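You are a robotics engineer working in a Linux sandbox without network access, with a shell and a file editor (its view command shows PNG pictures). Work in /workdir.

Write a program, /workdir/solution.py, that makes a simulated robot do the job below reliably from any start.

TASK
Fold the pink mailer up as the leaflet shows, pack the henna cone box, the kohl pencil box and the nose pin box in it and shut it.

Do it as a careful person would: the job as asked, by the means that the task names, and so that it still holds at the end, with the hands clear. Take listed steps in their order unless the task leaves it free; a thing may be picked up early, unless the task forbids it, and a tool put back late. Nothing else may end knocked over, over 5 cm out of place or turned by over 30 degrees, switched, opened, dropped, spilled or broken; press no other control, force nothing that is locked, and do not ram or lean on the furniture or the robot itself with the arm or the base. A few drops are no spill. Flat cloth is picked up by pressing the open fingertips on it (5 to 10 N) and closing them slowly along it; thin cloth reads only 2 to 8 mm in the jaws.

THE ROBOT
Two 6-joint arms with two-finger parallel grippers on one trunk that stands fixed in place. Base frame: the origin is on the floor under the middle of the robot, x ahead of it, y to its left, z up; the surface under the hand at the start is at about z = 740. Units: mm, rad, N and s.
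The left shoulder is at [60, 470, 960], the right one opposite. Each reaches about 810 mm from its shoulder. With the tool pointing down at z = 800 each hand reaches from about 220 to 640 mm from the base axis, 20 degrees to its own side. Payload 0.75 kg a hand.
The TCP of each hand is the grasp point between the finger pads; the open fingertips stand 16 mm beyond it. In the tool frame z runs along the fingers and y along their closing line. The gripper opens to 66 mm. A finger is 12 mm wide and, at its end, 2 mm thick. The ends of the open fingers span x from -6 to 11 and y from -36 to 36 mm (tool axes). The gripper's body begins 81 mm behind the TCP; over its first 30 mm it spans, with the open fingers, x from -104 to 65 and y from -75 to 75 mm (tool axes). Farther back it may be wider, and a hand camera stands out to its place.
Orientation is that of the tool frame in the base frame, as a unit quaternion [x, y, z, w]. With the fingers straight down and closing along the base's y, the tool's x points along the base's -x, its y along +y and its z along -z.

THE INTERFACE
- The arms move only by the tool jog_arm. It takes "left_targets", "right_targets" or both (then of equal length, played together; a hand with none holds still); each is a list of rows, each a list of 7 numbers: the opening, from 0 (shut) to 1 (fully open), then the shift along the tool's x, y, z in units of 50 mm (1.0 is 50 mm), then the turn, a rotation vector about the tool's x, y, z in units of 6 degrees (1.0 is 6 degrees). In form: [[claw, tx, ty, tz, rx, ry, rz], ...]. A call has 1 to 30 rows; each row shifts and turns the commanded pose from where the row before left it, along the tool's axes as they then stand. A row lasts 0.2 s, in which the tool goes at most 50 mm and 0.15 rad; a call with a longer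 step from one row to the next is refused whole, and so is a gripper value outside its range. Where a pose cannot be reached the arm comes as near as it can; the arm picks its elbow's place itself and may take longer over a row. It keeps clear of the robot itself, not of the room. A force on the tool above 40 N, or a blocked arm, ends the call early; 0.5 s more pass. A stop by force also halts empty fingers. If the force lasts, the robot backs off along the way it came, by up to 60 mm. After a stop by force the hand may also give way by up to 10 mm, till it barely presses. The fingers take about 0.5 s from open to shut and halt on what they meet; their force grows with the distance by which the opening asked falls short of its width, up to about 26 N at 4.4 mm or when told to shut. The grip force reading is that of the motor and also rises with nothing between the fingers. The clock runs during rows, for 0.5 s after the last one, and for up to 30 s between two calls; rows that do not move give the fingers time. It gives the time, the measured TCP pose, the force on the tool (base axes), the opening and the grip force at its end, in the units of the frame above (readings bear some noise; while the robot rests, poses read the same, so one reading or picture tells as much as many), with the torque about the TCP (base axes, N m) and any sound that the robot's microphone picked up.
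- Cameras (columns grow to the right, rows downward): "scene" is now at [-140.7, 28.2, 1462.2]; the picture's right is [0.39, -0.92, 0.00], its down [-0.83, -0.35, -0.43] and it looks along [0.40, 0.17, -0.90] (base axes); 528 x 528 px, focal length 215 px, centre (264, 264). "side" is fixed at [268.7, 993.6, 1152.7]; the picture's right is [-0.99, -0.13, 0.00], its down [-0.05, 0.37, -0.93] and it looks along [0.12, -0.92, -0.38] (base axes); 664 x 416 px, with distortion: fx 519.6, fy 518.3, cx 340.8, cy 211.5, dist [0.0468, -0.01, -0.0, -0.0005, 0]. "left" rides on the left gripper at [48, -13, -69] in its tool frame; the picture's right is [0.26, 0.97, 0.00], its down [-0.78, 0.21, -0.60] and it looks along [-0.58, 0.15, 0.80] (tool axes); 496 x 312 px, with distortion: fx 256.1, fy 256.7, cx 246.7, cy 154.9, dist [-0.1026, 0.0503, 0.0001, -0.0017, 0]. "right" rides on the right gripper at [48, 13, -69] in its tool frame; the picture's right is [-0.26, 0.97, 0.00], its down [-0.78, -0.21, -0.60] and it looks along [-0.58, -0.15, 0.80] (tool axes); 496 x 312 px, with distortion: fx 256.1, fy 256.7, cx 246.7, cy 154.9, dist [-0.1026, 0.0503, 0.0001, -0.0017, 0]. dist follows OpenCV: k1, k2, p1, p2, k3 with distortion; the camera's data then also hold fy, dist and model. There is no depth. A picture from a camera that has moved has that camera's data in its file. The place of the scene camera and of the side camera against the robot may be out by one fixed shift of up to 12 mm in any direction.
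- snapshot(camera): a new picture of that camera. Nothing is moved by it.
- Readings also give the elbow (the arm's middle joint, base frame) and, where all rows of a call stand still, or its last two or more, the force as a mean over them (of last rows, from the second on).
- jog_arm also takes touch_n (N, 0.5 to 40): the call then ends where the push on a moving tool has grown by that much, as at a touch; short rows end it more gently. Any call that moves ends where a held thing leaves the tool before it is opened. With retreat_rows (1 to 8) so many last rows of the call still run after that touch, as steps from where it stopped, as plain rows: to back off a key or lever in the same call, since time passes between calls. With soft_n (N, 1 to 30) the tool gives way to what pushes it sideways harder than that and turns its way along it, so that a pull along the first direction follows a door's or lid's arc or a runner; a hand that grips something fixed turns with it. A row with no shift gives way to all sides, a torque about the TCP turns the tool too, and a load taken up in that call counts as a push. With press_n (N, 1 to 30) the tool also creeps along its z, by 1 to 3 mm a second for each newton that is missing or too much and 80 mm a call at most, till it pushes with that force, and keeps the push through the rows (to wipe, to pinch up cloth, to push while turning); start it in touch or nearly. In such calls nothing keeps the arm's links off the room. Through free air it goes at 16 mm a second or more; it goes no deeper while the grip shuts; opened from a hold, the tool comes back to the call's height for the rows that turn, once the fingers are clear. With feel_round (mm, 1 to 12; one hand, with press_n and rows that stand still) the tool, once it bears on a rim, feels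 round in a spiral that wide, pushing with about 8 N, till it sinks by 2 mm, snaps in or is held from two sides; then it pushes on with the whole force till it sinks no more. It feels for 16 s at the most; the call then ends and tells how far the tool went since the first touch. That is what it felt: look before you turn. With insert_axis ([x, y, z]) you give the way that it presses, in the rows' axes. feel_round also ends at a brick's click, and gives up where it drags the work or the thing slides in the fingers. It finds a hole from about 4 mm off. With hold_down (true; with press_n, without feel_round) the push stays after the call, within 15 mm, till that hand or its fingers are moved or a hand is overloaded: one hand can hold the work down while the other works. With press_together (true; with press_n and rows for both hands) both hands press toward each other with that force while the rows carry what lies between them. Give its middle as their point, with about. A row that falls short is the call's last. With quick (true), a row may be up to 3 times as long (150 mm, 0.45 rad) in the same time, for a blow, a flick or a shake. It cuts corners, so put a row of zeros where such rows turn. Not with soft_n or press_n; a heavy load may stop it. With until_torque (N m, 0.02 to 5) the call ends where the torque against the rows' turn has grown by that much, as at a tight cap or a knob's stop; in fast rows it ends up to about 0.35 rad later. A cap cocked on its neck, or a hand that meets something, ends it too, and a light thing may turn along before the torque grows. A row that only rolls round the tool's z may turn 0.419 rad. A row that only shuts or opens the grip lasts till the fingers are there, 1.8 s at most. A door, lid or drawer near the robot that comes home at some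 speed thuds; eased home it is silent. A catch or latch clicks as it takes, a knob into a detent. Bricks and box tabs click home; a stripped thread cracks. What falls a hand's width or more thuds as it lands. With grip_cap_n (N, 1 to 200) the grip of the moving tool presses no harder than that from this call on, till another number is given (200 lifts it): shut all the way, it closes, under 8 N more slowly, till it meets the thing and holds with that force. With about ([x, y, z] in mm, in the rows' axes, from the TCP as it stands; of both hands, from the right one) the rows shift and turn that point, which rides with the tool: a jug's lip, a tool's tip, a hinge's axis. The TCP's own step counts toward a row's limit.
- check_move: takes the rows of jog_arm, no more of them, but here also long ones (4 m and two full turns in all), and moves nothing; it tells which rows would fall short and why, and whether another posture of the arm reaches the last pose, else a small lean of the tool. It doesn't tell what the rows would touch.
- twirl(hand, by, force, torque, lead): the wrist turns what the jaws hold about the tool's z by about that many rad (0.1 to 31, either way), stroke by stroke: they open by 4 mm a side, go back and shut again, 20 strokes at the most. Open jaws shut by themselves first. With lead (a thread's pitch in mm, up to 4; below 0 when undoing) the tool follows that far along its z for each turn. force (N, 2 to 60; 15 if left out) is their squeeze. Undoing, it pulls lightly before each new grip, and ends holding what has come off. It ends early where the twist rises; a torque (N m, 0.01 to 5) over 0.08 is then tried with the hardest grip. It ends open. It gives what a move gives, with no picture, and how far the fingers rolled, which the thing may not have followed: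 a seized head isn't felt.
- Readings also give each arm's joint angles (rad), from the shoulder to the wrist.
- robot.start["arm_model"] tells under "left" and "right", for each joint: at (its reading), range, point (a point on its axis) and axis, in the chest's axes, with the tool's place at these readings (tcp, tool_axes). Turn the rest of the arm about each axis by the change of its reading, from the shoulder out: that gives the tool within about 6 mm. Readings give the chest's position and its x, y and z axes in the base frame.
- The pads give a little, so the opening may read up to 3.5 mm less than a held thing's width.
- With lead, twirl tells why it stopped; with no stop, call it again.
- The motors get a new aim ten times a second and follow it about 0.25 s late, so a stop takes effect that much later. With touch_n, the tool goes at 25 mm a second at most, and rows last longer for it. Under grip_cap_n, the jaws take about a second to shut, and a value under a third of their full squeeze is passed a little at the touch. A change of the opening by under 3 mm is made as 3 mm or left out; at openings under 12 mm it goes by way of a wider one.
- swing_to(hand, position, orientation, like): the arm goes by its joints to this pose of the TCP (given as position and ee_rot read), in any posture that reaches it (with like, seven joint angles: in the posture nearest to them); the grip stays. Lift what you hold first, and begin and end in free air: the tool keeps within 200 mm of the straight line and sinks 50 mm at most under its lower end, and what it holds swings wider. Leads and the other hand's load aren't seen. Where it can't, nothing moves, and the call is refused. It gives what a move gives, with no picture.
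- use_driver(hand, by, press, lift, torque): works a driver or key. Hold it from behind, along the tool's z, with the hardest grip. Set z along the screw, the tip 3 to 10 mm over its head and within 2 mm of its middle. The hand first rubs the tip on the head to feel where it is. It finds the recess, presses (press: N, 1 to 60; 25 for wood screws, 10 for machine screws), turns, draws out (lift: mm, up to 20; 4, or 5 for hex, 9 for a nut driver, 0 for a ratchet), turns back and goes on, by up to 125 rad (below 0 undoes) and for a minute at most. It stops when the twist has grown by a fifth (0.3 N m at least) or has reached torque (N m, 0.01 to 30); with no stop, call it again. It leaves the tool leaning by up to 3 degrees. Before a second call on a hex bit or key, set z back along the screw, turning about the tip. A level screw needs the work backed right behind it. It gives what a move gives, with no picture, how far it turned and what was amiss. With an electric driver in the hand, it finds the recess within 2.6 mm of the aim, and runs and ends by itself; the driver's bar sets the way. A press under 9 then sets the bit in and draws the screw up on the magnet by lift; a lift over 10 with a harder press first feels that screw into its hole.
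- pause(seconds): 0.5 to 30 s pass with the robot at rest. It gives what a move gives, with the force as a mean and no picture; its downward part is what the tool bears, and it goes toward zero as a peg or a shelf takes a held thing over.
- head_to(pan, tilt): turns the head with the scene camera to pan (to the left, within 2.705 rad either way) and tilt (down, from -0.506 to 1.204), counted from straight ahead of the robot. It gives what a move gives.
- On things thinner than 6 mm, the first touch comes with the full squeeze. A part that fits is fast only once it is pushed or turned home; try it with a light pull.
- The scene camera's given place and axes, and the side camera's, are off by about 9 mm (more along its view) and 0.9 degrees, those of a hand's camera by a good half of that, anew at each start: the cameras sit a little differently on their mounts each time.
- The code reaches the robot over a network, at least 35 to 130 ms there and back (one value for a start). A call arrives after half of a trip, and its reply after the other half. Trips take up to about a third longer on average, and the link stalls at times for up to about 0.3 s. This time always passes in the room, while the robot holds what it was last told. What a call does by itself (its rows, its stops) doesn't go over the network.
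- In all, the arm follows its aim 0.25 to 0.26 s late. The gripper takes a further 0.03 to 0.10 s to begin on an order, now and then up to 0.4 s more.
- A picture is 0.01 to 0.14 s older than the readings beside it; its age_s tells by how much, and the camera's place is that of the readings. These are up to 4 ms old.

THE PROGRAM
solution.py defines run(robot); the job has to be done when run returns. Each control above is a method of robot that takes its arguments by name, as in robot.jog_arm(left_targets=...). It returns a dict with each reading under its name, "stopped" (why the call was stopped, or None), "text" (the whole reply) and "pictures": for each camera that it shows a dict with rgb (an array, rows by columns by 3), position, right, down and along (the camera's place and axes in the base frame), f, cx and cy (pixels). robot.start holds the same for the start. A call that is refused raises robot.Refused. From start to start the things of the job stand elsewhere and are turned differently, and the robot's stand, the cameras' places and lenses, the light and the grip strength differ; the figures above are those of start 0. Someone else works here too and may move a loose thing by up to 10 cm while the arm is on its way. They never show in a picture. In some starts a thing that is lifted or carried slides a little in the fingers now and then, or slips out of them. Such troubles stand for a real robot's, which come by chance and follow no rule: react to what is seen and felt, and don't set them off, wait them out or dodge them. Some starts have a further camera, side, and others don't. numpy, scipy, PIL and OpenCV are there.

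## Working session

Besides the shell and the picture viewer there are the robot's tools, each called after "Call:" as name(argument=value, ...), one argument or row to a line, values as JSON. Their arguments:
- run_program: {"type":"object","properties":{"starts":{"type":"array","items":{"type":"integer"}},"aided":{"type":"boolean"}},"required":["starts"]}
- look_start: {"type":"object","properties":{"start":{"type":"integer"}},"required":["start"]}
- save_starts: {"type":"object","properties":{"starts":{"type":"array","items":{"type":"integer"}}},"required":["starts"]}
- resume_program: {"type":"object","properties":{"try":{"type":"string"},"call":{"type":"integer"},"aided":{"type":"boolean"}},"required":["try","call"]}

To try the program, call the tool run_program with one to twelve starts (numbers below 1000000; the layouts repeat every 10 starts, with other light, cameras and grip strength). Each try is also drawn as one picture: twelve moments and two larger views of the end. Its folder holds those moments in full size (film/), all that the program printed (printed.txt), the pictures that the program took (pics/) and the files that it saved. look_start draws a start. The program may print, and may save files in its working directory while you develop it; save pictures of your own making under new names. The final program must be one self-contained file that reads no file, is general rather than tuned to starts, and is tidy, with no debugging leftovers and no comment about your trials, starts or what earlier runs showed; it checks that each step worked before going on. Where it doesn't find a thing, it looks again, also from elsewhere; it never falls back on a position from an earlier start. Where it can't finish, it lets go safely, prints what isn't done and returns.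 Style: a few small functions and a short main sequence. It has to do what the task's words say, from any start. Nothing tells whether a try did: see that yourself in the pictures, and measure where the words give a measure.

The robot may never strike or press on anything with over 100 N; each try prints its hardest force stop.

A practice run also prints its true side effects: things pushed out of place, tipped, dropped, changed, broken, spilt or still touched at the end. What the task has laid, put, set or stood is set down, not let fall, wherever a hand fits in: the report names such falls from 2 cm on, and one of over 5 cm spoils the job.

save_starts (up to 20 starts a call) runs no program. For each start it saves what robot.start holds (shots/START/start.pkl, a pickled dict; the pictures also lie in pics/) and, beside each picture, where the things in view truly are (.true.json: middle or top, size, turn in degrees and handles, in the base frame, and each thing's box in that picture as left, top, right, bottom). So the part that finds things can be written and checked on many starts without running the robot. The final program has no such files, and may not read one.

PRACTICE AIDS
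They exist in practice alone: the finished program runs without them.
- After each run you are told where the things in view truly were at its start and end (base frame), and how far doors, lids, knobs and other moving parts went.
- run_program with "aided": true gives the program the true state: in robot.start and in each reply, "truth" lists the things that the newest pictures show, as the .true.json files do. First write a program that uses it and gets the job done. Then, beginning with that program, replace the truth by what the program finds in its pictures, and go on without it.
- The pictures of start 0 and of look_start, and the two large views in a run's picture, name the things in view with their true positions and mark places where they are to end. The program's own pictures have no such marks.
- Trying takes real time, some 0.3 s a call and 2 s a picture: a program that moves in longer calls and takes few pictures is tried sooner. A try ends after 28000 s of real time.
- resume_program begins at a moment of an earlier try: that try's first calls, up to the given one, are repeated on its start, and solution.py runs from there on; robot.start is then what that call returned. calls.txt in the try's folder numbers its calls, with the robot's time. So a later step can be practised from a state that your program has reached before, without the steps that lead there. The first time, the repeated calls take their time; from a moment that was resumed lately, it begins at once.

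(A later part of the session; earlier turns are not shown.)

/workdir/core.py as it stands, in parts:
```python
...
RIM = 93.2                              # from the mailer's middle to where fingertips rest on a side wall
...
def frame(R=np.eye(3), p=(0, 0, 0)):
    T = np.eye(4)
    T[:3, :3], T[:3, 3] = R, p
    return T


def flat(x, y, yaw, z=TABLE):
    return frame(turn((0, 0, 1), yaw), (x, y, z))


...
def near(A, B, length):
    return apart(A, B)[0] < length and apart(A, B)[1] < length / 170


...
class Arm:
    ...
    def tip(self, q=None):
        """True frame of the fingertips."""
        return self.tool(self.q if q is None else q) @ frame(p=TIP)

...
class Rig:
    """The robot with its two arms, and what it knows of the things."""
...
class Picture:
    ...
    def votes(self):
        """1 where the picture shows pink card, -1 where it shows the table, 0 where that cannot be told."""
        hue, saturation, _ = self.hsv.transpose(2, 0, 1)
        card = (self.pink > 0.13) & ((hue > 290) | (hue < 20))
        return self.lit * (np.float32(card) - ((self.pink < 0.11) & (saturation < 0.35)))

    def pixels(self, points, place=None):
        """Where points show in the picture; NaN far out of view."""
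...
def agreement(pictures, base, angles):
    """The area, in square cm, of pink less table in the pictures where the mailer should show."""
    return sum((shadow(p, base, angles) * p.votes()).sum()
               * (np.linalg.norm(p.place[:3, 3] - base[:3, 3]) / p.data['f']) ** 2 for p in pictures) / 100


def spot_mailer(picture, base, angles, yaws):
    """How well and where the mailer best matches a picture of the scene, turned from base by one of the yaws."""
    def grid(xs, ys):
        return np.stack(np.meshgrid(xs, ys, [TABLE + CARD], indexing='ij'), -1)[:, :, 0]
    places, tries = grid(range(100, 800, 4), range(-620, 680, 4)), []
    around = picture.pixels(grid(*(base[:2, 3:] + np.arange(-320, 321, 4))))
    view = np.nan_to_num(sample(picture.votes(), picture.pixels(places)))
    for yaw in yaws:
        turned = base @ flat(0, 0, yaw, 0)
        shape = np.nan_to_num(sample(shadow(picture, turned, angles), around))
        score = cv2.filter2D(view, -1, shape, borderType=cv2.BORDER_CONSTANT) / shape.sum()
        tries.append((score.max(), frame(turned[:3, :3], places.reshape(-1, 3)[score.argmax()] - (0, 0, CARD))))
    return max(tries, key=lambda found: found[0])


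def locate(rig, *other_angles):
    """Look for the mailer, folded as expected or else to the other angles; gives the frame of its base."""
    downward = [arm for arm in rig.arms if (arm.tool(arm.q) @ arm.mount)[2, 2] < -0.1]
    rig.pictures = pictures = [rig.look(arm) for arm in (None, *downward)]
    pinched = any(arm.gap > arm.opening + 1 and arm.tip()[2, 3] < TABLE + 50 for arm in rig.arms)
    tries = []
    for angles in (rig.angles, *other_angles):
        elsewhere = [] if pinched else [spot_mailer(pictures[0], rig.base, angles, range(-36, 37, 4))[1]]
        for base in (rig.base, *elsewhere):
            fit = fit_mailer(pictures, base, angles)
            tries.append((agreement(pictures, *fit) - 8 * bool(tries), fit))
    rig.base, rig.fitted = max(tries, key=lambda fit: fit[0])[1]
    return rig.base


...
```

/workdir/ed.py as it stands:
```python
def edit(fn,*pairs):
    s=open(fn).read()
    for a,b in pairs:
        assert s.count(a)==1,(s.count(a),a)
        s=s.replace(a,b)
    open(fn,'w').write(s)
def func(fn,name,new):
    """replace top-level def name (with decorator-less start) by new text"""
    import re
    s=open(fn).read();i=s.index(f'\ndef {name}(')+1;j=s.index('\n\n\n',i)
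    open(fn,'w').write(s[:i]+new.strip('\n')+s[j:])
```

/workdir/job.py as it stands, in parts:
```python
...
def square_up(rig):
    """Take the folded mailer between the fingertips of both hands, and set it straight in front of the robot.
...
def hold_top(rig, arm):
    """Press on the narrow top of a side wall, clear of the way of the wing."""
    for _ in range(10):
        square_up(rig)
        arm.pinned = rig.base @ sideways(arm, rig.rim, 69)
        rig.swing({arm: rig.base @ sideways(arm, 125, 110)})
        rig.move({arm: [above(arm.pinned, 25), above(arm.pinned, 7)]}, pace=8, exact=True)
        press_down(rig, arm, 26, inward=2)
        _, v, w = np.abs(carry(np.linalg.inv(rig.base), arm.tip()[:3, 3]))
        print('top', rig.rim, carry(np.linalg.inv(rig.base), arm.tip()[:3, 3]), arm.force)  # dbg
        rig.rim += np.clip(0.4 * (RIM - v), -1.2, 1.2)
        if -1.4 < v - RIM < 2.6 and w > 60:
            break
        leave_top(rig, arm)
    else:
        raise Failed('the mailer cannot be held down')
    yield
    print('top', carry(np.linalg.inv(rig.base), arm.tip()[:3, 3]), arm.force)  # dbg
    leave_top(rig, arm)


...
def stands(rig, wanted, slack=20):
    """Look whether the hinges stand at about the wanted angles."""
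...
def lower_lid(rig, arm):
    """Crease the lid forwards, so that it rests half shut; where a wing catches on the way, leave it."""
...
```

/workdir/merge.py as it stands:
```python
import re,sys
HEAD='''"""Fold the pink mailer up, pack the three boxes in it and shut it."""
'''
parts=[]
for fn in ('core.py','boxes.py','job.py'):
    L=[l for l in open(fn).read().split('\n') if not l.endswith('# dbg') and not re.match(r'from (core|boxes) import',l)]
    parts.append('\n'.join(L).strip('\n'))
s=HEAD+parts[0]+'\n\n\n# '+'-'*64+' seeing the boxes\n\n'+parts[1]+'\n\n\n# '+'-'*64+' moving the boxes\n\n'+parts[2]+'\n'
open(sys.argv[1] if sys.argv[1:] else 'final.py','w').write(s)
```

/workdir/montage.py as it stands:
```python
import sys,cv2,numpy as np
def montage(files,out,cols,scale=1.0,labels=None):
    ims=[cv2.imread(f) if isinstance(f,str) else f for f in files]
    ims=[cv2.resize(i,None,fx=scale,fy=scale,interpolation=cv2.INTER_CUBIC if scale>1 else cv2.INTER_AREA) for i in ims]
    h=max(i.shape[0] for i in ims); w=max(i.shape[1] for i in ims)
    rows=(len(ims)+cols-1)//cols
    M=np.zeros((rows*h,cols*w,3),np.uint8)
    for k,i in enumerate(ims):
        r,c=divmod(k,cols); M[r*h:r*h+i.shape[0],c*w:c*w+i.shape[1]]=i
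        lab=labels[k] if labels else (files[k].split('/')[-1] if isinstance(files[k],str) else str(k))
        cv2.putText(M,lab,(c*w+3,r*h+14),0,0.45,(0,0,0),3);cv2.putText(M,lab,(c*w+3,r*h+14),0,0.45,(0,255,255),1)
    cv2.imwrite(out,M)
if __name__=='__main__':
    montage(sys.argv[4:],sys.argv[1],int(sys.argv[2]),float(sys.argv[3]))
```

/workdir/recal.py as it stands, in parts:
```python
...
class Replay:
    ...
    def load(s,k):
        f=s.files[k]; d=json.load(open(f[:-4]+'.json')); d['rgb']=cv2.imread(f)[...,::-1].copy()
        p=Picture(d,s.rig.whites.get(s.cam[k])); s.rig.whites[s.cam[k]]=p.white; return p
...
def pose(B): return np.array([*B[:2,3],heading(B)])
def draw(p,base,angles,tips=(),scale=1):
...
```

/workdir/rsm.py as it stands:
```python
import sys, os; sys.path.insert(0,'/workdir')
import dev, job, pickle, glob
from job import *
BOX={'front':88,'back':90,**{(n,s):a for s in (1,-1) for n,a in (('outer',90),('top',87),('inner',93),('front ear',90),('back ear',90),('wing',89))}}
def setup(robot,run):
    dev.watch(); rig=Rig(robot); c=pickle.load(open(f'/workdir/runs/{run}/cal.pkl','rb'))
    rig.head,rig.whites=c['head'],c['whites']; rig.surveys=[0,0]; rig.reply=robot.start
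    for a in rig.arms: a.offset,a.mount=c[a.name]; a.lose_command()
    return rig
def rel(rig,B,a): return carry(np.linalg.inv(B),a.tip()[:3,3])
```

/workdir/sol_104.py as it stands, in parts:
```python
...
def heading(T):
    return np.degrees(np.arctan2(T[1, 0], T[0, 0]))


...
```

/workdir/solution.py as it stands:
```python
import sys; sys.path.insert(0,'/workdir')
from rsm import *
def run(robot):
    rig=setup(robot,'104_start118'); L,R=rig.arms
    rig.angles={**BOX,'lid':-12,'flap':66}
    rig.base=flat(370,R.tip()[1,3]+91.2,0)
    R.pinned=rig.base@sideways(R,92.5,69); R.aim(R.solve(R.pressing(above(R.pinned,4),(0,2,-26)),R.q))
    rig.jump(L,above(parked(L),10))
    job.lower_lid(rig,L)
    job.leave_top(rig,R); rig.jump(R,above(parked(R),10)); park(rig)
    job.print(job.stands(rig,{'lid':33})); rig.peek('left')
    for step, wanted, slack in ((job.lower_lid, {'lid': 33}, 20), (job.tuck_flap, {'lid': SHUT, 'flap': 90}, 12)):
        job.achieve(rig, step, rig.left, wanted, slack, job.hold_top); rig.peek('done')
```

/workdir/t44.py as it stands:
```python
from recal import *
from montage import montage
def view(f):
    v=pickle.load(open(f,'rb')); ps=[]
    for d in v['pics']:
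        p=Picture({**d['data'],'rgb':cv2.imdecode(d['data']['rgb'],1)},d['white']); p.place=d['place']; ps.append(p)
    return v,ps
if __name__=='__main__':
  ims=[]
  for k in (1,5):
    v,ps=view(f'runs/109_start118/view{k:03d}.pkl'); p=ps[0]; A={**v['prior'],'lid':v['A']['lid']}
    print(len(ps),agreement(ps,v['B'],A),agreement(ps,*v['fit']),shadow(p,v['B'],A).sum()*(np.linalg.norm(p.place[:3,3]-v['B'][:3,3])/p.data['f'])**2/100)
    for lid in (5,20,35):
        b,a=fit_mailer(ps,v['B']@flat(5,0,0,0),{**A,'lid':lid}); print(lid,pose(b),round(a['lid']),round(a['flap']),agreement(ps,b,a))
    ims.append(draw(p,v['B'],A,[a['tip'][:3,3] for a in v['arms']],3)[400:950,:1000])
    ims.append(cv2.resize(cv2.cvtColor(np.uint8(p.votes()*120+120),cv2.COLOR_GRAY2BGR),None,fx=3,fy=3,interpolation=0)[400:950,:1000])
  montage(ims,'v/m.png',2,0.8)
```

View /workdir/v/m.png

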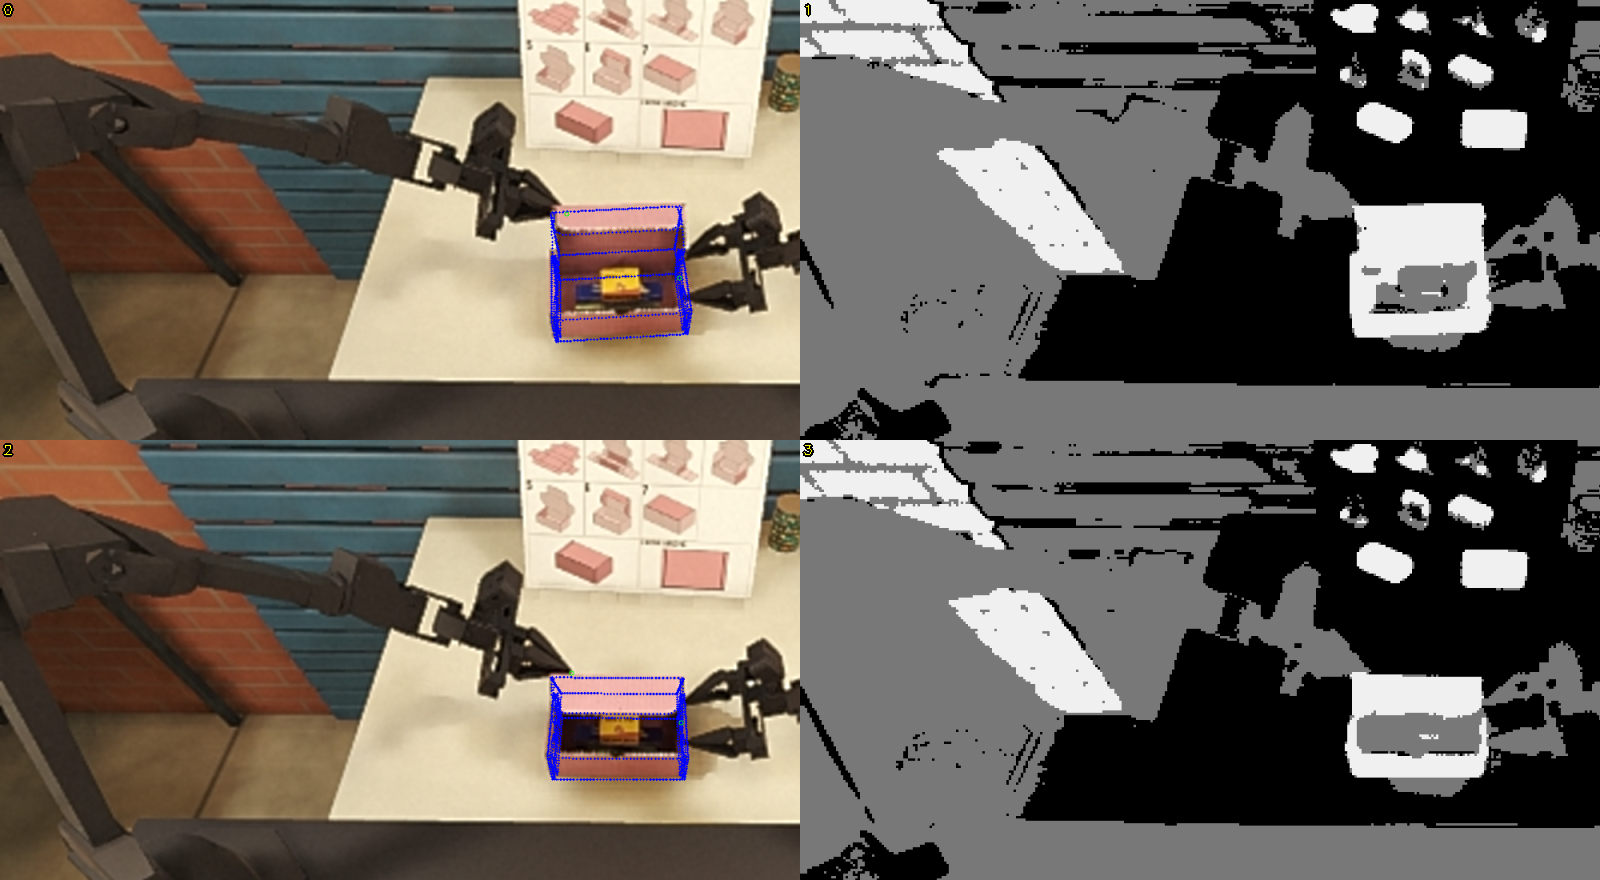

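```bash
cd /workdir; python - <<'E'
from ed import edit
edit('core.py',('''def spot_mailer(picture, base, angles, yaws):
    """How well and where the mailer best matches a picture of the scene, turned from base by one of the yaws."""''',
'''def spot_mailer(picture, base, angles, yaws, within=np.inf):
    """How well and where the mailer best matches a picture of the scene, near base and turned by one of the yaws."""'''),
('''    places, tries = grid(range(100, 800, 4), range(-620, 680, 4)), []
''','''    places, tries = grid(range(100, 800, 4), range(-620, 680, 4)), []
    too_far = np.linalg.norm(places - base[:3, 3], axis=2) > within
'''),
("borderType=cv2.BORDER_CONSTANT) / shape.sum()","borderType=cv2.BORDER_CONSTANT) / shape.sum() - too_far"),
("range(-36, 37, 4))[1]]","range(-36, 37, 4), 280)[1]]"))
E
cat > t45.py <<'E'
from t44 import *
import types
st=pickle.load(open('shots/118/start.pkl','rb'))
for k in (1,5,9):
    v,ps=view(f'runs/109_start118/view{k:03d}.pkl'); rig=Rig.__new__(Rig); rig.__dict__.update(v['state']); rig.look=lambda arm=None: ps[0]
    rig.base=flat(370,16,0) if k==1 else flat(355.8,17,0); rig.angles['lid']=-12
    print(stands(rig,{'lid':35},20),pose(rig.base),rig.fitted['lid'],v['A']['lid'])
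E
python t45.py; grep -n "LOC\|JUMP" runs/100_start80/log.txt; cat runs/100_start80/solution.py | tail -12
```

```text
False [360.8  15.1   3.2] 6.009372902686003 7.6
True [356.4  17.5  -0.2] 28.888751686204852 27.7
True [355.9  17.8   0.3] 29.07637563090837 28.5
7:LOC 6 hold_top.square_up [51.3  3.  -7.7]
8:LOC 7 hold_top.square_up [50.6  5.  -5.1]
9:LOC 8 hold_top.square_up [53.6  2.6  1. ]
14:LOC 9 square_up [53.6  1.   0.3]
17:LOC 11 hold_top.square_up [-11.9  -8.5   2.9]
18:LOC 12 hold_top.square_up [-47.9  -1.5   0.1]
19:LOC 13 hold_top.square_up [-48.6  -1.2   0. ]
20:LOC 14 hold_top.square_up [-6.2 -3.4 -2.4]
    rig=dev.resume(robot,'095_start80','pack');early=dev.resume(robot,'095_start80','lay_out')
    for arm,e in zip(rig.arms,early.arms): arm.lag=e.lag;arm.read(robot.start);arm.goal=arm.q;rig.jump(arm,above(parked(arm),20))
    park(rig);job.locate(rig)
    with hold_top(rig,rig.right): rig.peek('held')
    for d in ((70,-50,12),(-80,40,-14)):
        square_up(rig)
        there=HOME@flat(*d,0)
        both=lambda b,v,w,t:{a:[b@sideways(a,v,w,t)] for a in rig.arms}
        rig.swing({a:w[0] for a,w in both(rig.base,122,112,50).items()})
        for k in ((rig.base,122,52,50),(rig.base,90,52,50),(there,90,52,50),(there,122,52,50),(there,122,112,50)): rig.move(both(*k),6,free=False)
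        park(rig);rig.peek('moved')
        with hold_top(rig,rig.right): rig.peek('held')
```

```bash
cd /workdir; cat > t46.py <<'E'
from t44 import *
ims=[]
for k in range(4,16):
    v,ps=view(f'runs/100_start80/view{k:03d}.pkl')
    if v['B'] is None: print(k,'no truth'); continue
    A={**v['prior'],**v['A']}
    print(k,v['tag'],len(ps),'true',pose(v['B']),{h:round(v['A'][h]) for h in ('lid','flap') if h in v['A']},round(agreement(ps,v['B'],A)),'fit',pose(v['fit'][0]),{h:round(v['fit'][1][h]) for h in ('lid','flap')},round(agreement(ps,*v['fit'])),'prior',v['prior'].get('lid'),v['prior'].get('flap'))
    if k in (8,13): ims+= [draw(ps[0],*v['fit'],[],3)[450:850,500:1000]]+[draw(p,*v['fit']) for p in ps[1:]]
montage(ims,'v/m.png',3,0.9)
E
python t46.py
```

```text
4 square_up 1 true [328.7  25.    2. ] {} 496 fit [328.6  23.    1.4] {'lid': -53, 'flap': 0} 501 prior -46 None
5 square_up 3 true [330.6  25.    1.5] {} 1367 fit [330.4  23.9   0.9] {'lid': -53, 'flap': 0} 1442 prior -46 None
6 hold_top.square_up 1 true [346.9 -60.3   8.2] {'lid': -54} 481 fit [398.1 -58.5  -0.1] {'lid': -50, 'flap': 0} 419 prior -46 None
7 hold_top.square_up 3 true [347.  -60.3   8.1] {'lid': -54} 1020 fit [397.4 -56.5   2.4] {'lid': -47, 'flap': 0} 736 prior -46 None
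8 hold_top.square_up 3 true [345.1  28.    2.3] {} 1391 fit [398.6  29.5   2.6] {'lid': -30, 'flap': 0} 1161 prior -46 None
9 square_up 1 true [345.1  28.7   2.3] {} 503 fit [398.6  28.7   1.9] {'lid': -51, 'flap': 0} 476 prior -46 None
10 square_up 3 true [345.   27.3   1.8] {} 1396 fit [395.   26.9   1.8] {'lid': -31, 'flap': 0} 1173 prior -46 None
11 hold_top.square_up 1 true [267.5  62.9 -11.7] {'lid': -54, 'flap': 0} 450 fit [305.7  54.1  -9.4] {'lid': -79, 'flap': 0} 456 prior -46 None
12 hold_top.square_up 3 true [267.6  63.  -11.7] {} 929 fit [269.6  61.1 -12. ] {'lid': -54, 'flap': 0} 989 prior -46 None
13 hold_top.square_up 3 true [267.6  63.  -11.7] {} 964 fit [269.   61.4 -12. ] {'lid': -53, 'flap': 0} 1016 prior -46 None
14 hold_top.square_up 3 true [311.4  10.   -0.9] {} 1365 fit [355.2   6.2  -3.6] {'lid': -39, 'flap': 0} 1203 prior -46 NoneTraceback (most recent call last):
  File "/workdir/t46.py", line 4, in <module>
    v,ps=view(f'runs/100_start80/view{k:03d}.pkl')
         ~~~~^^^^^^^^^^^^^^^^^^^^^^^^^^^^^^^^^^^^^
  File "/workdir/t44.py", line 4, in view
    v=pickle.load(open(f,'rb')); ps=[]
                  ~~~~^^^^^^^^
FileNotFoundError: [Errno 2] No such file or directory: 'runs/100_start80/view015.pkl'
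```

```bash
cd /workdir; python - <<'E'
from ed import edit
edit('core.py',("range(100, 800, 4), range(-620, 680, 4)","range(100, 920, 4), range(-620, 680, 4)"),
("    around = picture.pixels(grid(*(base[:2, 3:] + np.arange(-320, 321, 4))))","    around = picture.pixels(grid(base[0, 3] + np.arange(-440, 441, 4), base[1, 3] + np.arange(-320, 321, 4)))"))
E
cat > t47.py <<'E'
from t44 import *
import time,random
def relocate(v,ps,base):
    rig=Rig.__new__(Rig); rig.__dict__.update(v['state']); it=iter(ps); rig.look=lambda arm=None: next(it); rig.base=base
    return locate(rig)
if sys.argv[1]=='a':
  for k,b in ((6,(330,24,1)),(7,(398,-58,0)),(8,(397,-56,2)),(9,(398,29,2)),(10,(398,29,2)),(11,(395,27,2)),(14,(269,61,-12))):
    v,ps=view(f'runs/100_start80/view{k:03d}.pkl'); t=time.time(); print(k,pose(relocate(v,ps,flat(*b)))-pose(v['B']),round(time.time()-t,2))
else:
  random.seed(int(sys.argv[1])); rs=np.random.RandomState(int(sys.argv[1])); fs=glob.glob('runs/087_*/view*.pkl')+glob.glob('runs/095_*/view*.pkl'); random.shuffle(fs); n=0
  for f in fs[:130]:
    v,ps=view(f)
    if 'stands' in v['tag'] and 0: continue
    B=v['fit'][0]; n+=1
    d=pose(relocate(v,ps,B))-pose(B)
    if np.abs(d).max()>3: print('same',f,v['tag'],d)
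    a=rs.rand()*6.28; r=rs.uniform(30,100)
    pinched=any(x.gap>x.opening+1 and x.tip()[2,3]<790 for x in v['state']['arms'])
    if not pinched:
        d=pose(relocate(v,ps,B@flat(r*np.cos(a),r*np.sin(a),rs.uniform(-25,25),0)))-pose(B)
        if np.abs(d).max()>3: print('moved',f,v['tag'],len(ps),d)
  print(n)
E
python t47.py a; time (OMP_NUM_THREADS=1 python t47.py 1 & OMP_NUM_THREADS=1 python t47.py 2; wait)
```

```text
6 [-1.  -1.9 -0.4] 0.26
7 [-1.2 -1.5 -0.4] 0.54
8 [-0.5 -0.8 -0.7] 0.51
9 [-0.4 -2.3 -0.5] 0.26
10 [-0.6 -0.9 -0.6] 0.5
11 [107.6 -14.9   9.8] 0.26
14 [-0.4 -0.9 -0.6] 0.5
130
moved runs/095_start87/view088.pkl shut.hold_top.square_up 3 [45.1  0.1  0.4]
130
real	2m11.229s
user	4m12.205s
sys	0m0.609s
```

```bash
cd /workdir; python - <<'E'
from ed import edit
edit('core.py',('''        elsewhere = [] if pinched else [spot_mailer(pictures[0], rig.base, angles, range(-36, 37, 4), 280)[1]]
        for base in (rig.base, *elsewhere):
''','''        spot = spot_mailer(pictures[0], rig.base, angles, range(-36, 37, 4), 280)[1]
        closer = [] if near(spot, rig.base, 25) else [frame(p=(-40, 0, 0)) @ spot]  # the leaflet behind is pink too
        for base in [rig.base] if pinched else [rig.base, spot, *closer]:
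'''))
E
cat > t48.py <<'E'
from t44 import *
v,ps=view('runs/095_start87/view088.pkl'); B=v['fit'][0]; p=ps[0]
print(pose(B),pose(spot_mailer(p,B,v['prior'],range(-36,37,4),280)[1]),v['prior'].get('lid'))
montage([draw(p,*v['fit'],[],3)[400:850,500:1100],cv2.resize(cv2.cvtColor(np.uint8(p.votes()*120+120),cv2.COLOR_GRAY2BGR),None,fx=3,fy=3,interpolation=0)[400:850,500:1100]],'v/m.png',2,0.7)
E
python t48.py; python t47.py a; time (OMP_NUM_THREADS=1 python t47.py 1 & OMP_NUM_THREADS=1 python t47.py 2; wait)
```

```text
[352.8  19.6   0.2] [356.   20.    0.2] -16
6 [-1.  -1.9 -0.4] 0.36
7 [-1.2 -1.5 -0.4] 0.86
8 [-0.5 -0.8 -0.7] 0.72
9 [-0.4 -2.3 -0.5] 0.35
10 [-0.6 -0.9 -0.6] 0.78
11 [107.6 -14.9   9.8] 0.37
14 [-0.4 -0.9 -0.6] 0.75
130
130
real	2m19.415s
user	4m31.620s
sys	0m0.270s
```

View /workdir/v/m.png

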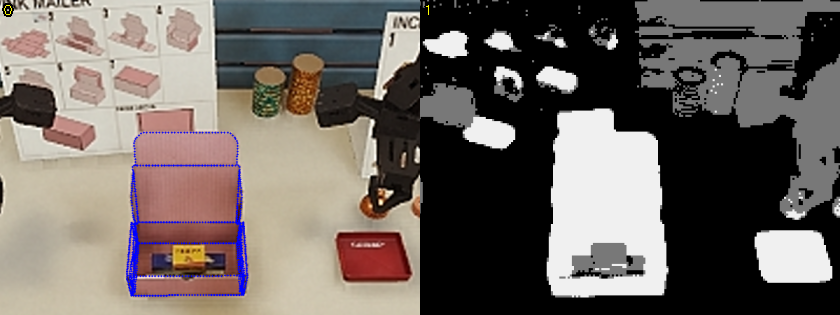

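```bash
cd /workdir; python - <<'E'
from ed import edit
edit('solution.py',("    job.lower_lid(rig,L)\n","    st=job.stands; job.stands=lambda *a:True; job.lower_lid(rig,L); job.stands=st\n"))
E
```

```text
(no output)
```

Call:
resume_program(
  try="104_start118",
  call=1123,
  aided=true,
)

```text
start 118: the program ran to its end; ended at 2116 s after 135 calls; force stops 0; side effects: none; picture: runs/110_start118/film.png
truly, at the start (base frame, mm): pink mailer middle [354.0, 17.0, 741.0], turned -116.0 degrees; henna cone box middle [606.0, 277.0, 749.0], turned -106.0 degrees; pink mailer inside top [358.0, 15.0, 743.0], turned -116.0 degrees; kohl pencil box middle [584.0, -280.0, 748.0], turned -86.0 degrees; nose pin box middle [356.0, -233.0, 749.0], turned -170.0 degrees; pink mailer front wall middle [275.0, 56.0, 741.0], turned to 0.0 degrees (shut 90.0, open 0.0); pink mailer left front ear middle [329.0, 163.0, 741.0], turned to -0.0 degrees (shut 90.0, open 0.0); pink mailer left outer wall middle [412.0, 134.0, 741.0], turned to -0.0 degrees (shut 90.0, open 0.0); pink mailer right back ear middle [379.0, -129.0, 741.0], turned to 0.0 degrees (shut 90.0, open 0.0); pink mailer right inner wall middle [266.0, -162.0, 741.0], turned to 0.0 degrees (shut 90.0, open 0.0); pink mailer left wall top middle [427.0, 165.0, 741.0], turned to 0.0 degrees (shut 90.0, open 0.0); pink mailer right wall top middle [281.0, -131.0, 741.0], turned to 0.0 degrees (shut 90.0, open 0.0); pink mailer right lid wing middle [462.0, -159.0, 741.0], turned to 0.0 degrees (shut 90.0, open 0.0); pink mailer right outer wall middle [297.0, -100.0, 741.0], turned to -0.0 degrees (shut 90.0, open 0.0); pink mailer back wall middle [433.0, -22.0, 741.0],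 turned to -0.0 degrees (shut 90.0, open 0.0); pink mailer left back ear middle [485.0, 86.0, 741.0], turned to 0.0 degrees (shut 90.0, open 0.0)
truly, at the end (base frame, mm): henna cone box middle [308.0, 20.0, 752.0], turned -90.0 degrees; pink mailer inside top [315.0, 19.0, 743.0], turned -91.0 degrees; kohl pencil box middle [308.0, 18.0, 769.0], turned -90.0 degrees; nose pin box middle [311.0, 17.0, 786.0], turned -90.0 degrees; pink mailer left wall top middle [312.0, 115.0, 804.0], turned to 90.8 degrees (shut 90.0, open 0.0); pink mailer right wall top middle [311.0, -76.0, 804.0], turned to 93.7 degrees (shut 90.0, open 0.0); pink mailer left outer wall middle [312.0, 118.0, 773.0], turned to 89.6 degrees (shut 90.0, open 0.0); pink mailer left lid wing middle [313.0, 106.0, 779.0], turned to 90.5 degrees (shut 90.0, open 0.0); pink mailer left inner wall middle [312.0, 111.0, 773.0], turned to 88.6 degrees (shut 90.0, open 0.0); pink mailer right outer wall middle [311.0, -79.0, 773.0], turned to 89.6 degrees (shut 90.0, open 0.0); pink mailer right lid wing middle [312.0, -68.0, 779.0], turned to 88.6 degrees (shut 90.0, open 0.0); pink mailer right inner wall middle [311.0, -72.0, 773.0], turned to 86.0 degrees (shut 90.0, open 0.0); pink mailer lid middle [312.0, 19.0, 802.0], turned to 91.3 degrees (shut 90.0, open 0.0); scrap tray middle [423.0, -470.0, 751.0], turned -90.0 degrees; pink mailer back wall middle [367.0, 19.0, 773.0], turned to 91.1 degrees (shut 90.0, open 0.0); pink mailer tuck flap middle [258.0, 20.0, 772.0], turned to 88.3 degrees (shut 90.0, open 0.0)
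truly, parts that move: pink mailer front wall turns from 90 (shut) to 0 (open) degrees: 0 at the start, 0 to 90 on the way, 89.3 at the end; pink mailer left front ear turns from 90 (shut) to 0 (open) degrees: -0 at the start, -0 to 90.1 on the way, 89.5 at the end; pink mailer left outer wall turns from 90 (shut) to 0 (open) degrees: -0 at the start, -0 to 90.4 on the way, 89.6 at the end; pink mailer right back ear turns from 90 (shut) to 0 (open) degrees: 0 at the start, 0 to 89.5 on the way, 89.5 at the end; pink mailer right inner wall turns from 90 (shut) to 0 (open) degrees: 0 at the start, 0 to 86.1 on the way, 86 at the end; pink mailer left wall top turns from 90 (shut) to 0 (open) degrees: 0 at the start, 0 to 91.1 on the way, 90.8 at the end; pink mailer right wall top turns from 90 (shut) to 0 (open) degrees: 0 at the start, 0 to 95.5 on the way, 93.7 at the end; pink mailer right lid wing turns from 90 (shut) to 0 (open) degrees: 0 at the start, 0 to 89.4 on the way, 88.6 at the end
```

```bash
cd /workdir; d=$(ls -d runs/* | tail -1); echo $d; grep -v "^miss" $d/log.txt
```

```text
runs/110_start118
[1] follows True [354.4  15.    4.5] Lw=91 Rw=89 lid=8 flap=65 back=91 F [14  1  0] [ 2  5 29] gap 0 66
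[2] over [318.9  -8.6  28.5] Rt=95 Lw=91 Ri=85 Ro=90 Rw=89 lid=7 Lt=91 Lo=90 back=90 front=90 flap=65 F [4 2 3] [-2 -1 24] gap 0 66
meas 1 lid -9 -9.7
False
[3] left [318.3 -10.   27.7] lid=-10 Li=88 F [ 4 -3  0] [0 0 2] gap 0 66
felt 18.5 seen [317.8  18.9] -8.0
top 93.2 [ -4.4 -93.   70.7] [ 1.7  3.1 22.7]
meas 4 lid 30 28.5
[4] follows True [313.   16.4  -8.1] Rw=89 Lw=90 lid=28 flap=65 F [ 7 -1 -3] [ 2  3 22] gap 0 66
[5] over [312.6  17.   -7.9] Rbe=90 lid=71 Lfe=90 F [0 0 4] [ 2  2 22] gap 0 66
top [ -4.8 -92.8  70.7] [ 1.6  3.  22.4]
meas 5 lid 32 31.8
[6] done [312.6  17.   -7.9] lid=32 F [ 5 -2  1] [ 1 -1 -3] gap 0 66
felt 19.3 seen [316.1  21.3] -0.5
top 93.28939051596534 [ -3.1 -91.5  71.3] [ 0.8  2.8 24.6]
felt 19.6 seen [315.8  20.9] -0.2
top 93.95086612219734 [ -3.5 -91.9  70.9] [ 1.6  2.2 24.6]
[7] flap1 [311.3  19.7  -0.3] flap=88 lid=49 F [ 1 -6  1] [ 2  3 25] gap 47 66
[8] flap5 [311.4  19.5  -0.3] flap=108 lid=60 F [-2 -2  4] [ 2  4 26] gap 41 66
[9] flap9 [311.7  19.5  -0.5] flap=104 lid=76 F [-2  0  2] [ 1  3 26] gap 41 66
home -11.553482793264266 [-0.3  0.8 22.3]
[10] over [311.5  19.4  -0.4] flap=88 lid=91 F [ 0  1 22] [ 2  3 23] gap 63 66
top [ -4.6 -91.5  70.8] [ 1.8  3.3 24.6]
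meas 10 lid 91 91.3
meas 10 flap 86 88.3
[11] done [311.5  19.4  -0.3]  F [ 4 -3  0] [ 1  0 -2] gap 62 66
```

```bash
cd /workdir; python - <<'E'
from ed import edit
edit('job.py',('''    for _ in range(10):
        square_up(rig)
''','''    for _ in range(12):
        square_up(rig)
        if abs(heading(rig.base)) > 4:
            square_up(rig)
'''))
E
python merge.py solution.py; awk 'length>120' solution.py; grep -n "dbg\|truth\|peek\|traceback" solution.py; python -m pyflakes solution.py; python -c "import solution"; cp solution.py sol_111.py; diff sol_104.py sol_111.py | grep -c '^[<>]'; grep -n "print(" solution.py
```

```text
107
1018:        print(f'The {arm.name} hand lets go to try again: {stop}')
1834:            print(f"Stopped: {trouble}. Not done: {', '.join(list(STAGES)[k:])}.")
1839:    print('The mailer is folded, packed and shut.')
python3.13: No module named pyflakes
```

Call:
run_program(
  starts=[115,121,122,123,124,125,126,127,128,129,130,131],
)

```text
start 115: the program ran to its end; ended at 1918 s after 1130 calls; force stops 0; side effects: none; picture: runs/111_start115/film.png
truly, at the start (base frame, mm): pink mailer middle [317.0, 130.0, 741.0], turned -60.0 degrees; henna cone box middle [349.0, 485.0, 749.0], turned 52.0 degrees; pink mailer inside top [321.0, 132.0, 743.0], turned -60.0 degrees; kohl pencil box middle [323.0, -151.0, 748.0], turned 146.0 degrees; nose pin box middle [515.0, -154.0, 749.0], turned -10.0 degrees; pink mailer right front ear middle [302.0, -18.0, 741.0], turned to -0.0 degrees (shut 90.0, open 0.0); pink mailer left lid wing middle [414.0, 312.0, 741.0], turned to 0.0 degrees (shut 90.0, open 0.0); pink mailer left back ear middle [333.0, 277.0, 741.0], turned to 0.0 degrees (shut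 90.0, open 0.0); pink mailer right outer wall middle [382.0, 17.0, 741.0], turned to -0.0 degrees (shut 90.0, open 0.0); pink mailer right wall top middle [399.0, -13.0, 741.0], turned to 0.0 degrees (shut 90.0, open 0.0); pink mailer front wall middle [241.0, 86.0, 741.0], turned to 0.0 degrees (shut 90.0, open 0.0); pink mailer right inner wall middle [416.0, -43.0, 741.0], turned to 0.0 degrees (shut 90.0, open 0.0); pink mailer left outer wall middle [252.0, 242.0, 741.0], turned to -0.0 degrees (shut 90.0, open 0.0); pink mailer lid middle [468.0, 216.0, 741.0], turned to -0.0 degrees (shut 90.0, open 0.0); pink mailer left wall top middle [235.0, 273.0, 741.0], turned to 0.0 degrees (shut 90.0, open 0.0); pink mailer back wall middle [394.0, 174.0, 741.0], turned to -0.0 degrees (shut 90.0, open 0.0)
truly, at the end (base frame, mm): pink mailer middle [363.0, 16.0, 741.0], turned -91.0 degrees; henna cone box middle [362.0, 15.0, 752.0], turned 88.0 degrees; pink mailer inside top [367.0, 16.0, 743.0], turned -91.0 degrees; kohl pencil box middle [360.0, 15.0, 769.0], turned 89.0 degrees; nose pin box middle [361.0, 15.0, 786.0], turned -90.0 degrees; pink mailer left wall top middle [365.0, 111.0, 804.0], turned to 91.5 degrees (shut 90.0, open 0.0); scrap tray middle [373.0, -320.0, 751.0], turned -90.0 degrees; pink mailer right wall top middle [362.0, -79.0, 804.0], turned to 92.4 degrees (shut 90.0, open 0.0); pink mailer left outer wall middle [365.0, 114.0, 773.0], turned to 89.6 degrees (shut 90.0, open 0.0); pink mailer left front ear middle [333.0, 111.0, 772.0], turned to 89.5 degrees (shut 90.0, open 0.0); pink mailer left lid wing middle [365.0, 103.0, 779.0], turned to 90.7 degrees (shut 90.0, open 0.0); pink mailer left inner wall middle [364.0,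 107.0, 773.0], turned to 87.8 degrees (shut 90.0, open 0.0); pink mailer right outer wall middle [362.0, -83.0, 773.0], turned to 89.6 degrees (shut 90.0, open 0.0); pink mailer right front ear middle [330.0, -79.0, 772.0], turned to 89.5 degrees (shut 90.0, open 0.0); pink mailer right lid wing middle [363.0, -72.0, 779.0], turned to 88.6 degrees (shut 90.0, open 0.0); pink mailer right inner wall middle [362.0, -76.0, 773.0], turned to 87.4 degrees (shut 90.0, open 0.0)
truly, parts that move: pink mailer right front ear turns from 90 (shut) to 0 (open) degrees: -0 at the start, -12.8 to 143.3 on the way, 89.5 at the end; pink mailer left lid wing turns from 90 (shut) to 0 (open) degrees: 0 at the start, 0 to 157.5 on the way, 90.7 at the end; pink mailer left back ear turns from 90 (shut) to 0 (open) degrees: 0 at the start, 0 to 155.2 on the way, 89.5 at the end; pink mailer right outer wall turns from 90 (shut) to 0 (open) degrees: -0 at the start, -0 to 90.5 on the way, 89.6 at the end; pink mailer right wall top turns from 90 (shut) to 0 (open) degrees: 0 at the start, -3.6 to 94.2 on the way, 92.4 at the end; pink mailer front wall turns from 90 (shut) to 0 (open) degrees: 0 at the start, 0 to 141.1 on the way, 89.2 at the end; pink mailer right inner wall turns from 90 (shut) to 0 (open) degrees: 0 at the start, 0 to 138 on the way, 87.4 at the end; pink mailer left outer wall turns from 90 (shut) to 0 (open) degrees: -0 at the start, -0 to 91.8 on the way, 89.6 at the end
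The mailer is folded, packed and shut.

start 121: the program ran to its end; ended at 2109 s after 1169 calls; force stops 0; side effects: none; picture: runs/111_start121/film.png
truly, at the start (base frame, mm): pink mailer middle [310.0, 72.0, 741.0], turned -54.0 degrees; henna cone box middle [597.0, 389.0, 749.0], turned 56.0 degrees; pink mailer inside top [313.0, 75.0, 743.0], turned -54.0 degrees; kohl pencil box middle [447.0, -253.0, 748.0], turned 32.0 degrees; nose pin box middle [592.0, -83.0, 749.0], turned -147.0 degrees; pink mailer left lid wing middle [385.0, 265.0, 741.0], turned to 0.0 degrees (shut 90.0, open 0.0); pink mailer lid middle [450.0, 176.0, 741.0], turned to -0.0 degrees (shut 90.0, open 0.0); pink mailer tuck flap middle [517.0, 224.0, 741.0], turned to -0.0 degrees (shut 90.0, open 0.0); pink mailer left back ear middle [309.0, 220.0, 741.0], turned to 0.0 degrees (shut 90.0, open 0.0); pink mailer back wall middle [381.0, 125.0, 741.0], turned to -0.0 degrees (shut 90.0, open 0.0); pink mailer right front ear middle [310.0, -76.0, 741.0], turned to -0.0 degrees (shut 90.0, open 0.0); pink mailer right wall top middle [407.0, -61.0, 741.0], turned to 0.0 degrees (shut 90.0, open 0.0); pink mailer right inner wall middle [427.0, -88.0, 741.0], turned to 0.0 degrees (shut 90.0, open 0.0); pink mailer right outer wall middle [386.0, -32.0, 741.0], turned to -0.0 degrees (shut 90.0, open 0.0); pink mailer right lid wing middle [516.0, 87.0, 741.0], turned to 0.0 degrees (shut 90.0, open 0.0); pink mailer left outer wall middle [233.0, 177.0, 741.0], turned to -0.0 degrees (shut 90.0, open 0.0)
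truly, at the end (base frame, mm): pink mailer middle [365.0, 22.0, 741.0], turned -90.0 degrees; henna cone box middle [363.0, 22.0, 752.0], turned 89.0 degrees; pink mailer inside top [369.0, 22.0, 743.0], turned -90.0 degrees; kohl pencil box middle [364.0, 19.0, 769.0], turned 90.0 degrees; nose pin box middle [362.0, 18.0, 786.0], turned -89.0 degrees; pink mailer left wall top middle [365.0, 117.0, 804.0], turned to 91.2 degrees (shut 90.0, open 0.0); pink mailer right wall top middle [365.0, -73.0, 804.0], turned to 92.9 degrees (shut 90.0, open 0.0); pink mailer left outer wall middle [365.0, 121.0, 773.0], turned to 89.6 degrees (shut 90.0, open 0.0); pink mailer left front ear middle [333.0, 117.0, 772.0], turned to 89.5 degrees (shut 90.0, open 0.0); pink mailer left lid wing middle [366.0, 109.0, 779.0], turned to 89.0 degrees (shut 90.0, open 0.0); pink mailer left inner wall middle [365.0, 113.0, 773.0], turned to 88.1 degrees (shut 90.0, open 0.0); pink mailer right outer wall middle [365.0, -76.0, 773.0], turned to 89.6 degrees (shut 90.0, open 0.0); pink mailer right front ear middle [333.0, -73.0, 772.0], turned to 89.5 degrees (shut 90.0, open 0.0); pink mailer right lid wing middle [366.0, -65.0, 779.0], turned to 91.1 degrees (shut 90.0, open 0.0); pink mailer left back ear middle [396.0, 117.0, 771.0], turned to 89.5 degrees (shut 90.0, open 0.0); pink mailer right inner wall middle [365.0, -69.0, 773.0], turned to 86.5 degrees (shut 90.0, open 0.0)
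truly, parts that move: pink mailer left lid wing turns from 90 (shut) to 0 (open) degrees: 0 at the start, 0 to 155.4 on the way, 89 at the end; pink mailer lid turns from 90 (shut) to 0 (open) degrees: -0 at the start, -95 to 91.2 on the way, 91.2 at the end; pink mailer tuck flap turns from 90 (shut) to 0 (open) degrees: -0 at the start, -0 to 112.6 on the way, 88.4 at the end; pink mailer left back ear turns from 90 (shut) to 0 (open) degrees: 0 at the start, 0 to 155.7 on the way, 89.5 at the end; pink mailer back wall turns from 90 (shut) to 0 (open) degrees: -0 at the start, -0 to 91.2 on the way, 91.1 at the end; pink mailer right front ear turns from 90 (shut) to 0 (open) degrees: -0 at the start, -14.3 to 142 on the way, 89.5 at the end; pink mailer right wall top turns from 90 (shut) to 0 (open) degrees: 0 at the start, -4 to 94.9 on the way, 92.9 at the end; pink mailer right inner wall turns from 90 (shut) to 0 (open) degrees: 0 at the start, 0 to 139.8 on the way, 86.5 at the end
The mailer is folded, packed and shut.

start 122: the program ran to its end; ended at 2168 s after 1272 calls; force stops 0; side effects: none; picture: runs/111_start122/film.png
truly, at the start (base frame, mm): pink mailer middle [353.0, 43.0, 741.0], turned -121.0 degrees; henna cone box middle [608.0, 469.0, 749.0], turned -180.0 degrees; pink mailer inside top [356.0, 41.0, 743.0], turned -121.0 degrees; kohl pencil box middle [442.0, -181.0, 751.0], turned 23.0 degrees; nose pin box middle [611.0, -107.0, 751.0], turned -59.0 degrees; pink mailer left front ear middle [339.0, 190.0, 741.0], turned to -0.0 degrees (shut 90.0, open 0.0); pink mailer left inner wall middle [454.0, 214.0, 741.0], turned to 0.0 degrees (shut 90.0, open 0.0); pink mailer left wall top middle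 [437.0, 185.0, 741.0], turned to 0.0 degrees (shut 90.0, open 0.0); pink mailer left outer wall middle [419.0, 155.0, 741.0], turned to -0.0 degrees (shut 90.0, open 0.0); pink mailer right wall top middle [269.0, -99.0, 741.0], turned to -0.0 degrees (shut 90.0, open 0.0); pink mailer right outer wall middle [287.0, -69.0, 741.0], turned to -0.0 degrees (shut 90.0, open 0.0); pink mailer right inner wall middle [252.0, -128.0, 741.0], turned to -0.0 degrees (shut 90.0, open 0.0); pink mailer right back ear middle [366.0, -104.0, 741.0], turned to -0.0 degrees (shut 90.0, open 0.0); pink mailer right front ear middle [217.0, -16.0, 741.0], turned to -0.0 degrees (shut 90.0, open 0.0); pink mailer left back ear middle [488.0, 102.0, 741.0], turned to 0.0 degrees (shut 90.0, open 0.0); pink mailer front wall middle [277.0, 88.0, 741.0], turned to 0.0 degrees (shut 90.0, open 0.0)
truly, at the end (base frame, mm): pink mailer middle [370.0, 19.0, 741.0], turned -90.0 degrees; henna cone box middle [367.0, 20.0, 752.0], turned -91.0 degrees; pink mailer inside top [374.0, 19.0, 743.0], turned -90.0 degrees; kohl pencil box middle [368.0, 18.0, 769.0], turned 91.0 degrees; nose pin box middle [370.0, 16.0, 786.0], turned -90.0 degrees; pink mailer left wall top middle [370.0, 114.0, 804.0], turned to 91.8 degrees (shut 90.0, open 0.0); pink mailer right wall top middle [370.0, -76.0, 804.0], turned to 93.6 degrees (shut 90.0, open 0.0); scrap tray middle [423.0, -320.0, 751.0], turned -90.0 degrees; pink mailer left outer wall middle [370.0, 117.0, 773.0], turned to 89.6 degrees (shut 90.0, open 0.0); pink mailer left front ear middle [338.0, 114.0, 772.0], turned to 89.5 degrees (shut 90.0, open 0.0); pink mailer left lid wing middle [371.0, 106.0, 779.0], turned to 89.8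 degrees (shut 90.0, open 0.0); pink mailer left inner wall middle [370.0, 110.0, 773.0], turned to 87.6 degrees (shut 90.0, open 0.0); pink mailer right outer wall middle [370.0, -80.0, 773.0], turned to 89.6 degrees (shut 90.0, open 0.0); pink mailer right front ear middle [338.0, -76.0, 772.0], turned to 89.5 degrees (shut 90.0, open 0.0); pink mailer left back ear middle [401.0, 114.0, 771.0], turned to 89.5 degrees (shut 90.0, open 0.0); pink mailer right lid wing middle [371.0, -68.0, 779.0], turned to 89.7 degrees (shut 90.0, open 0.0)
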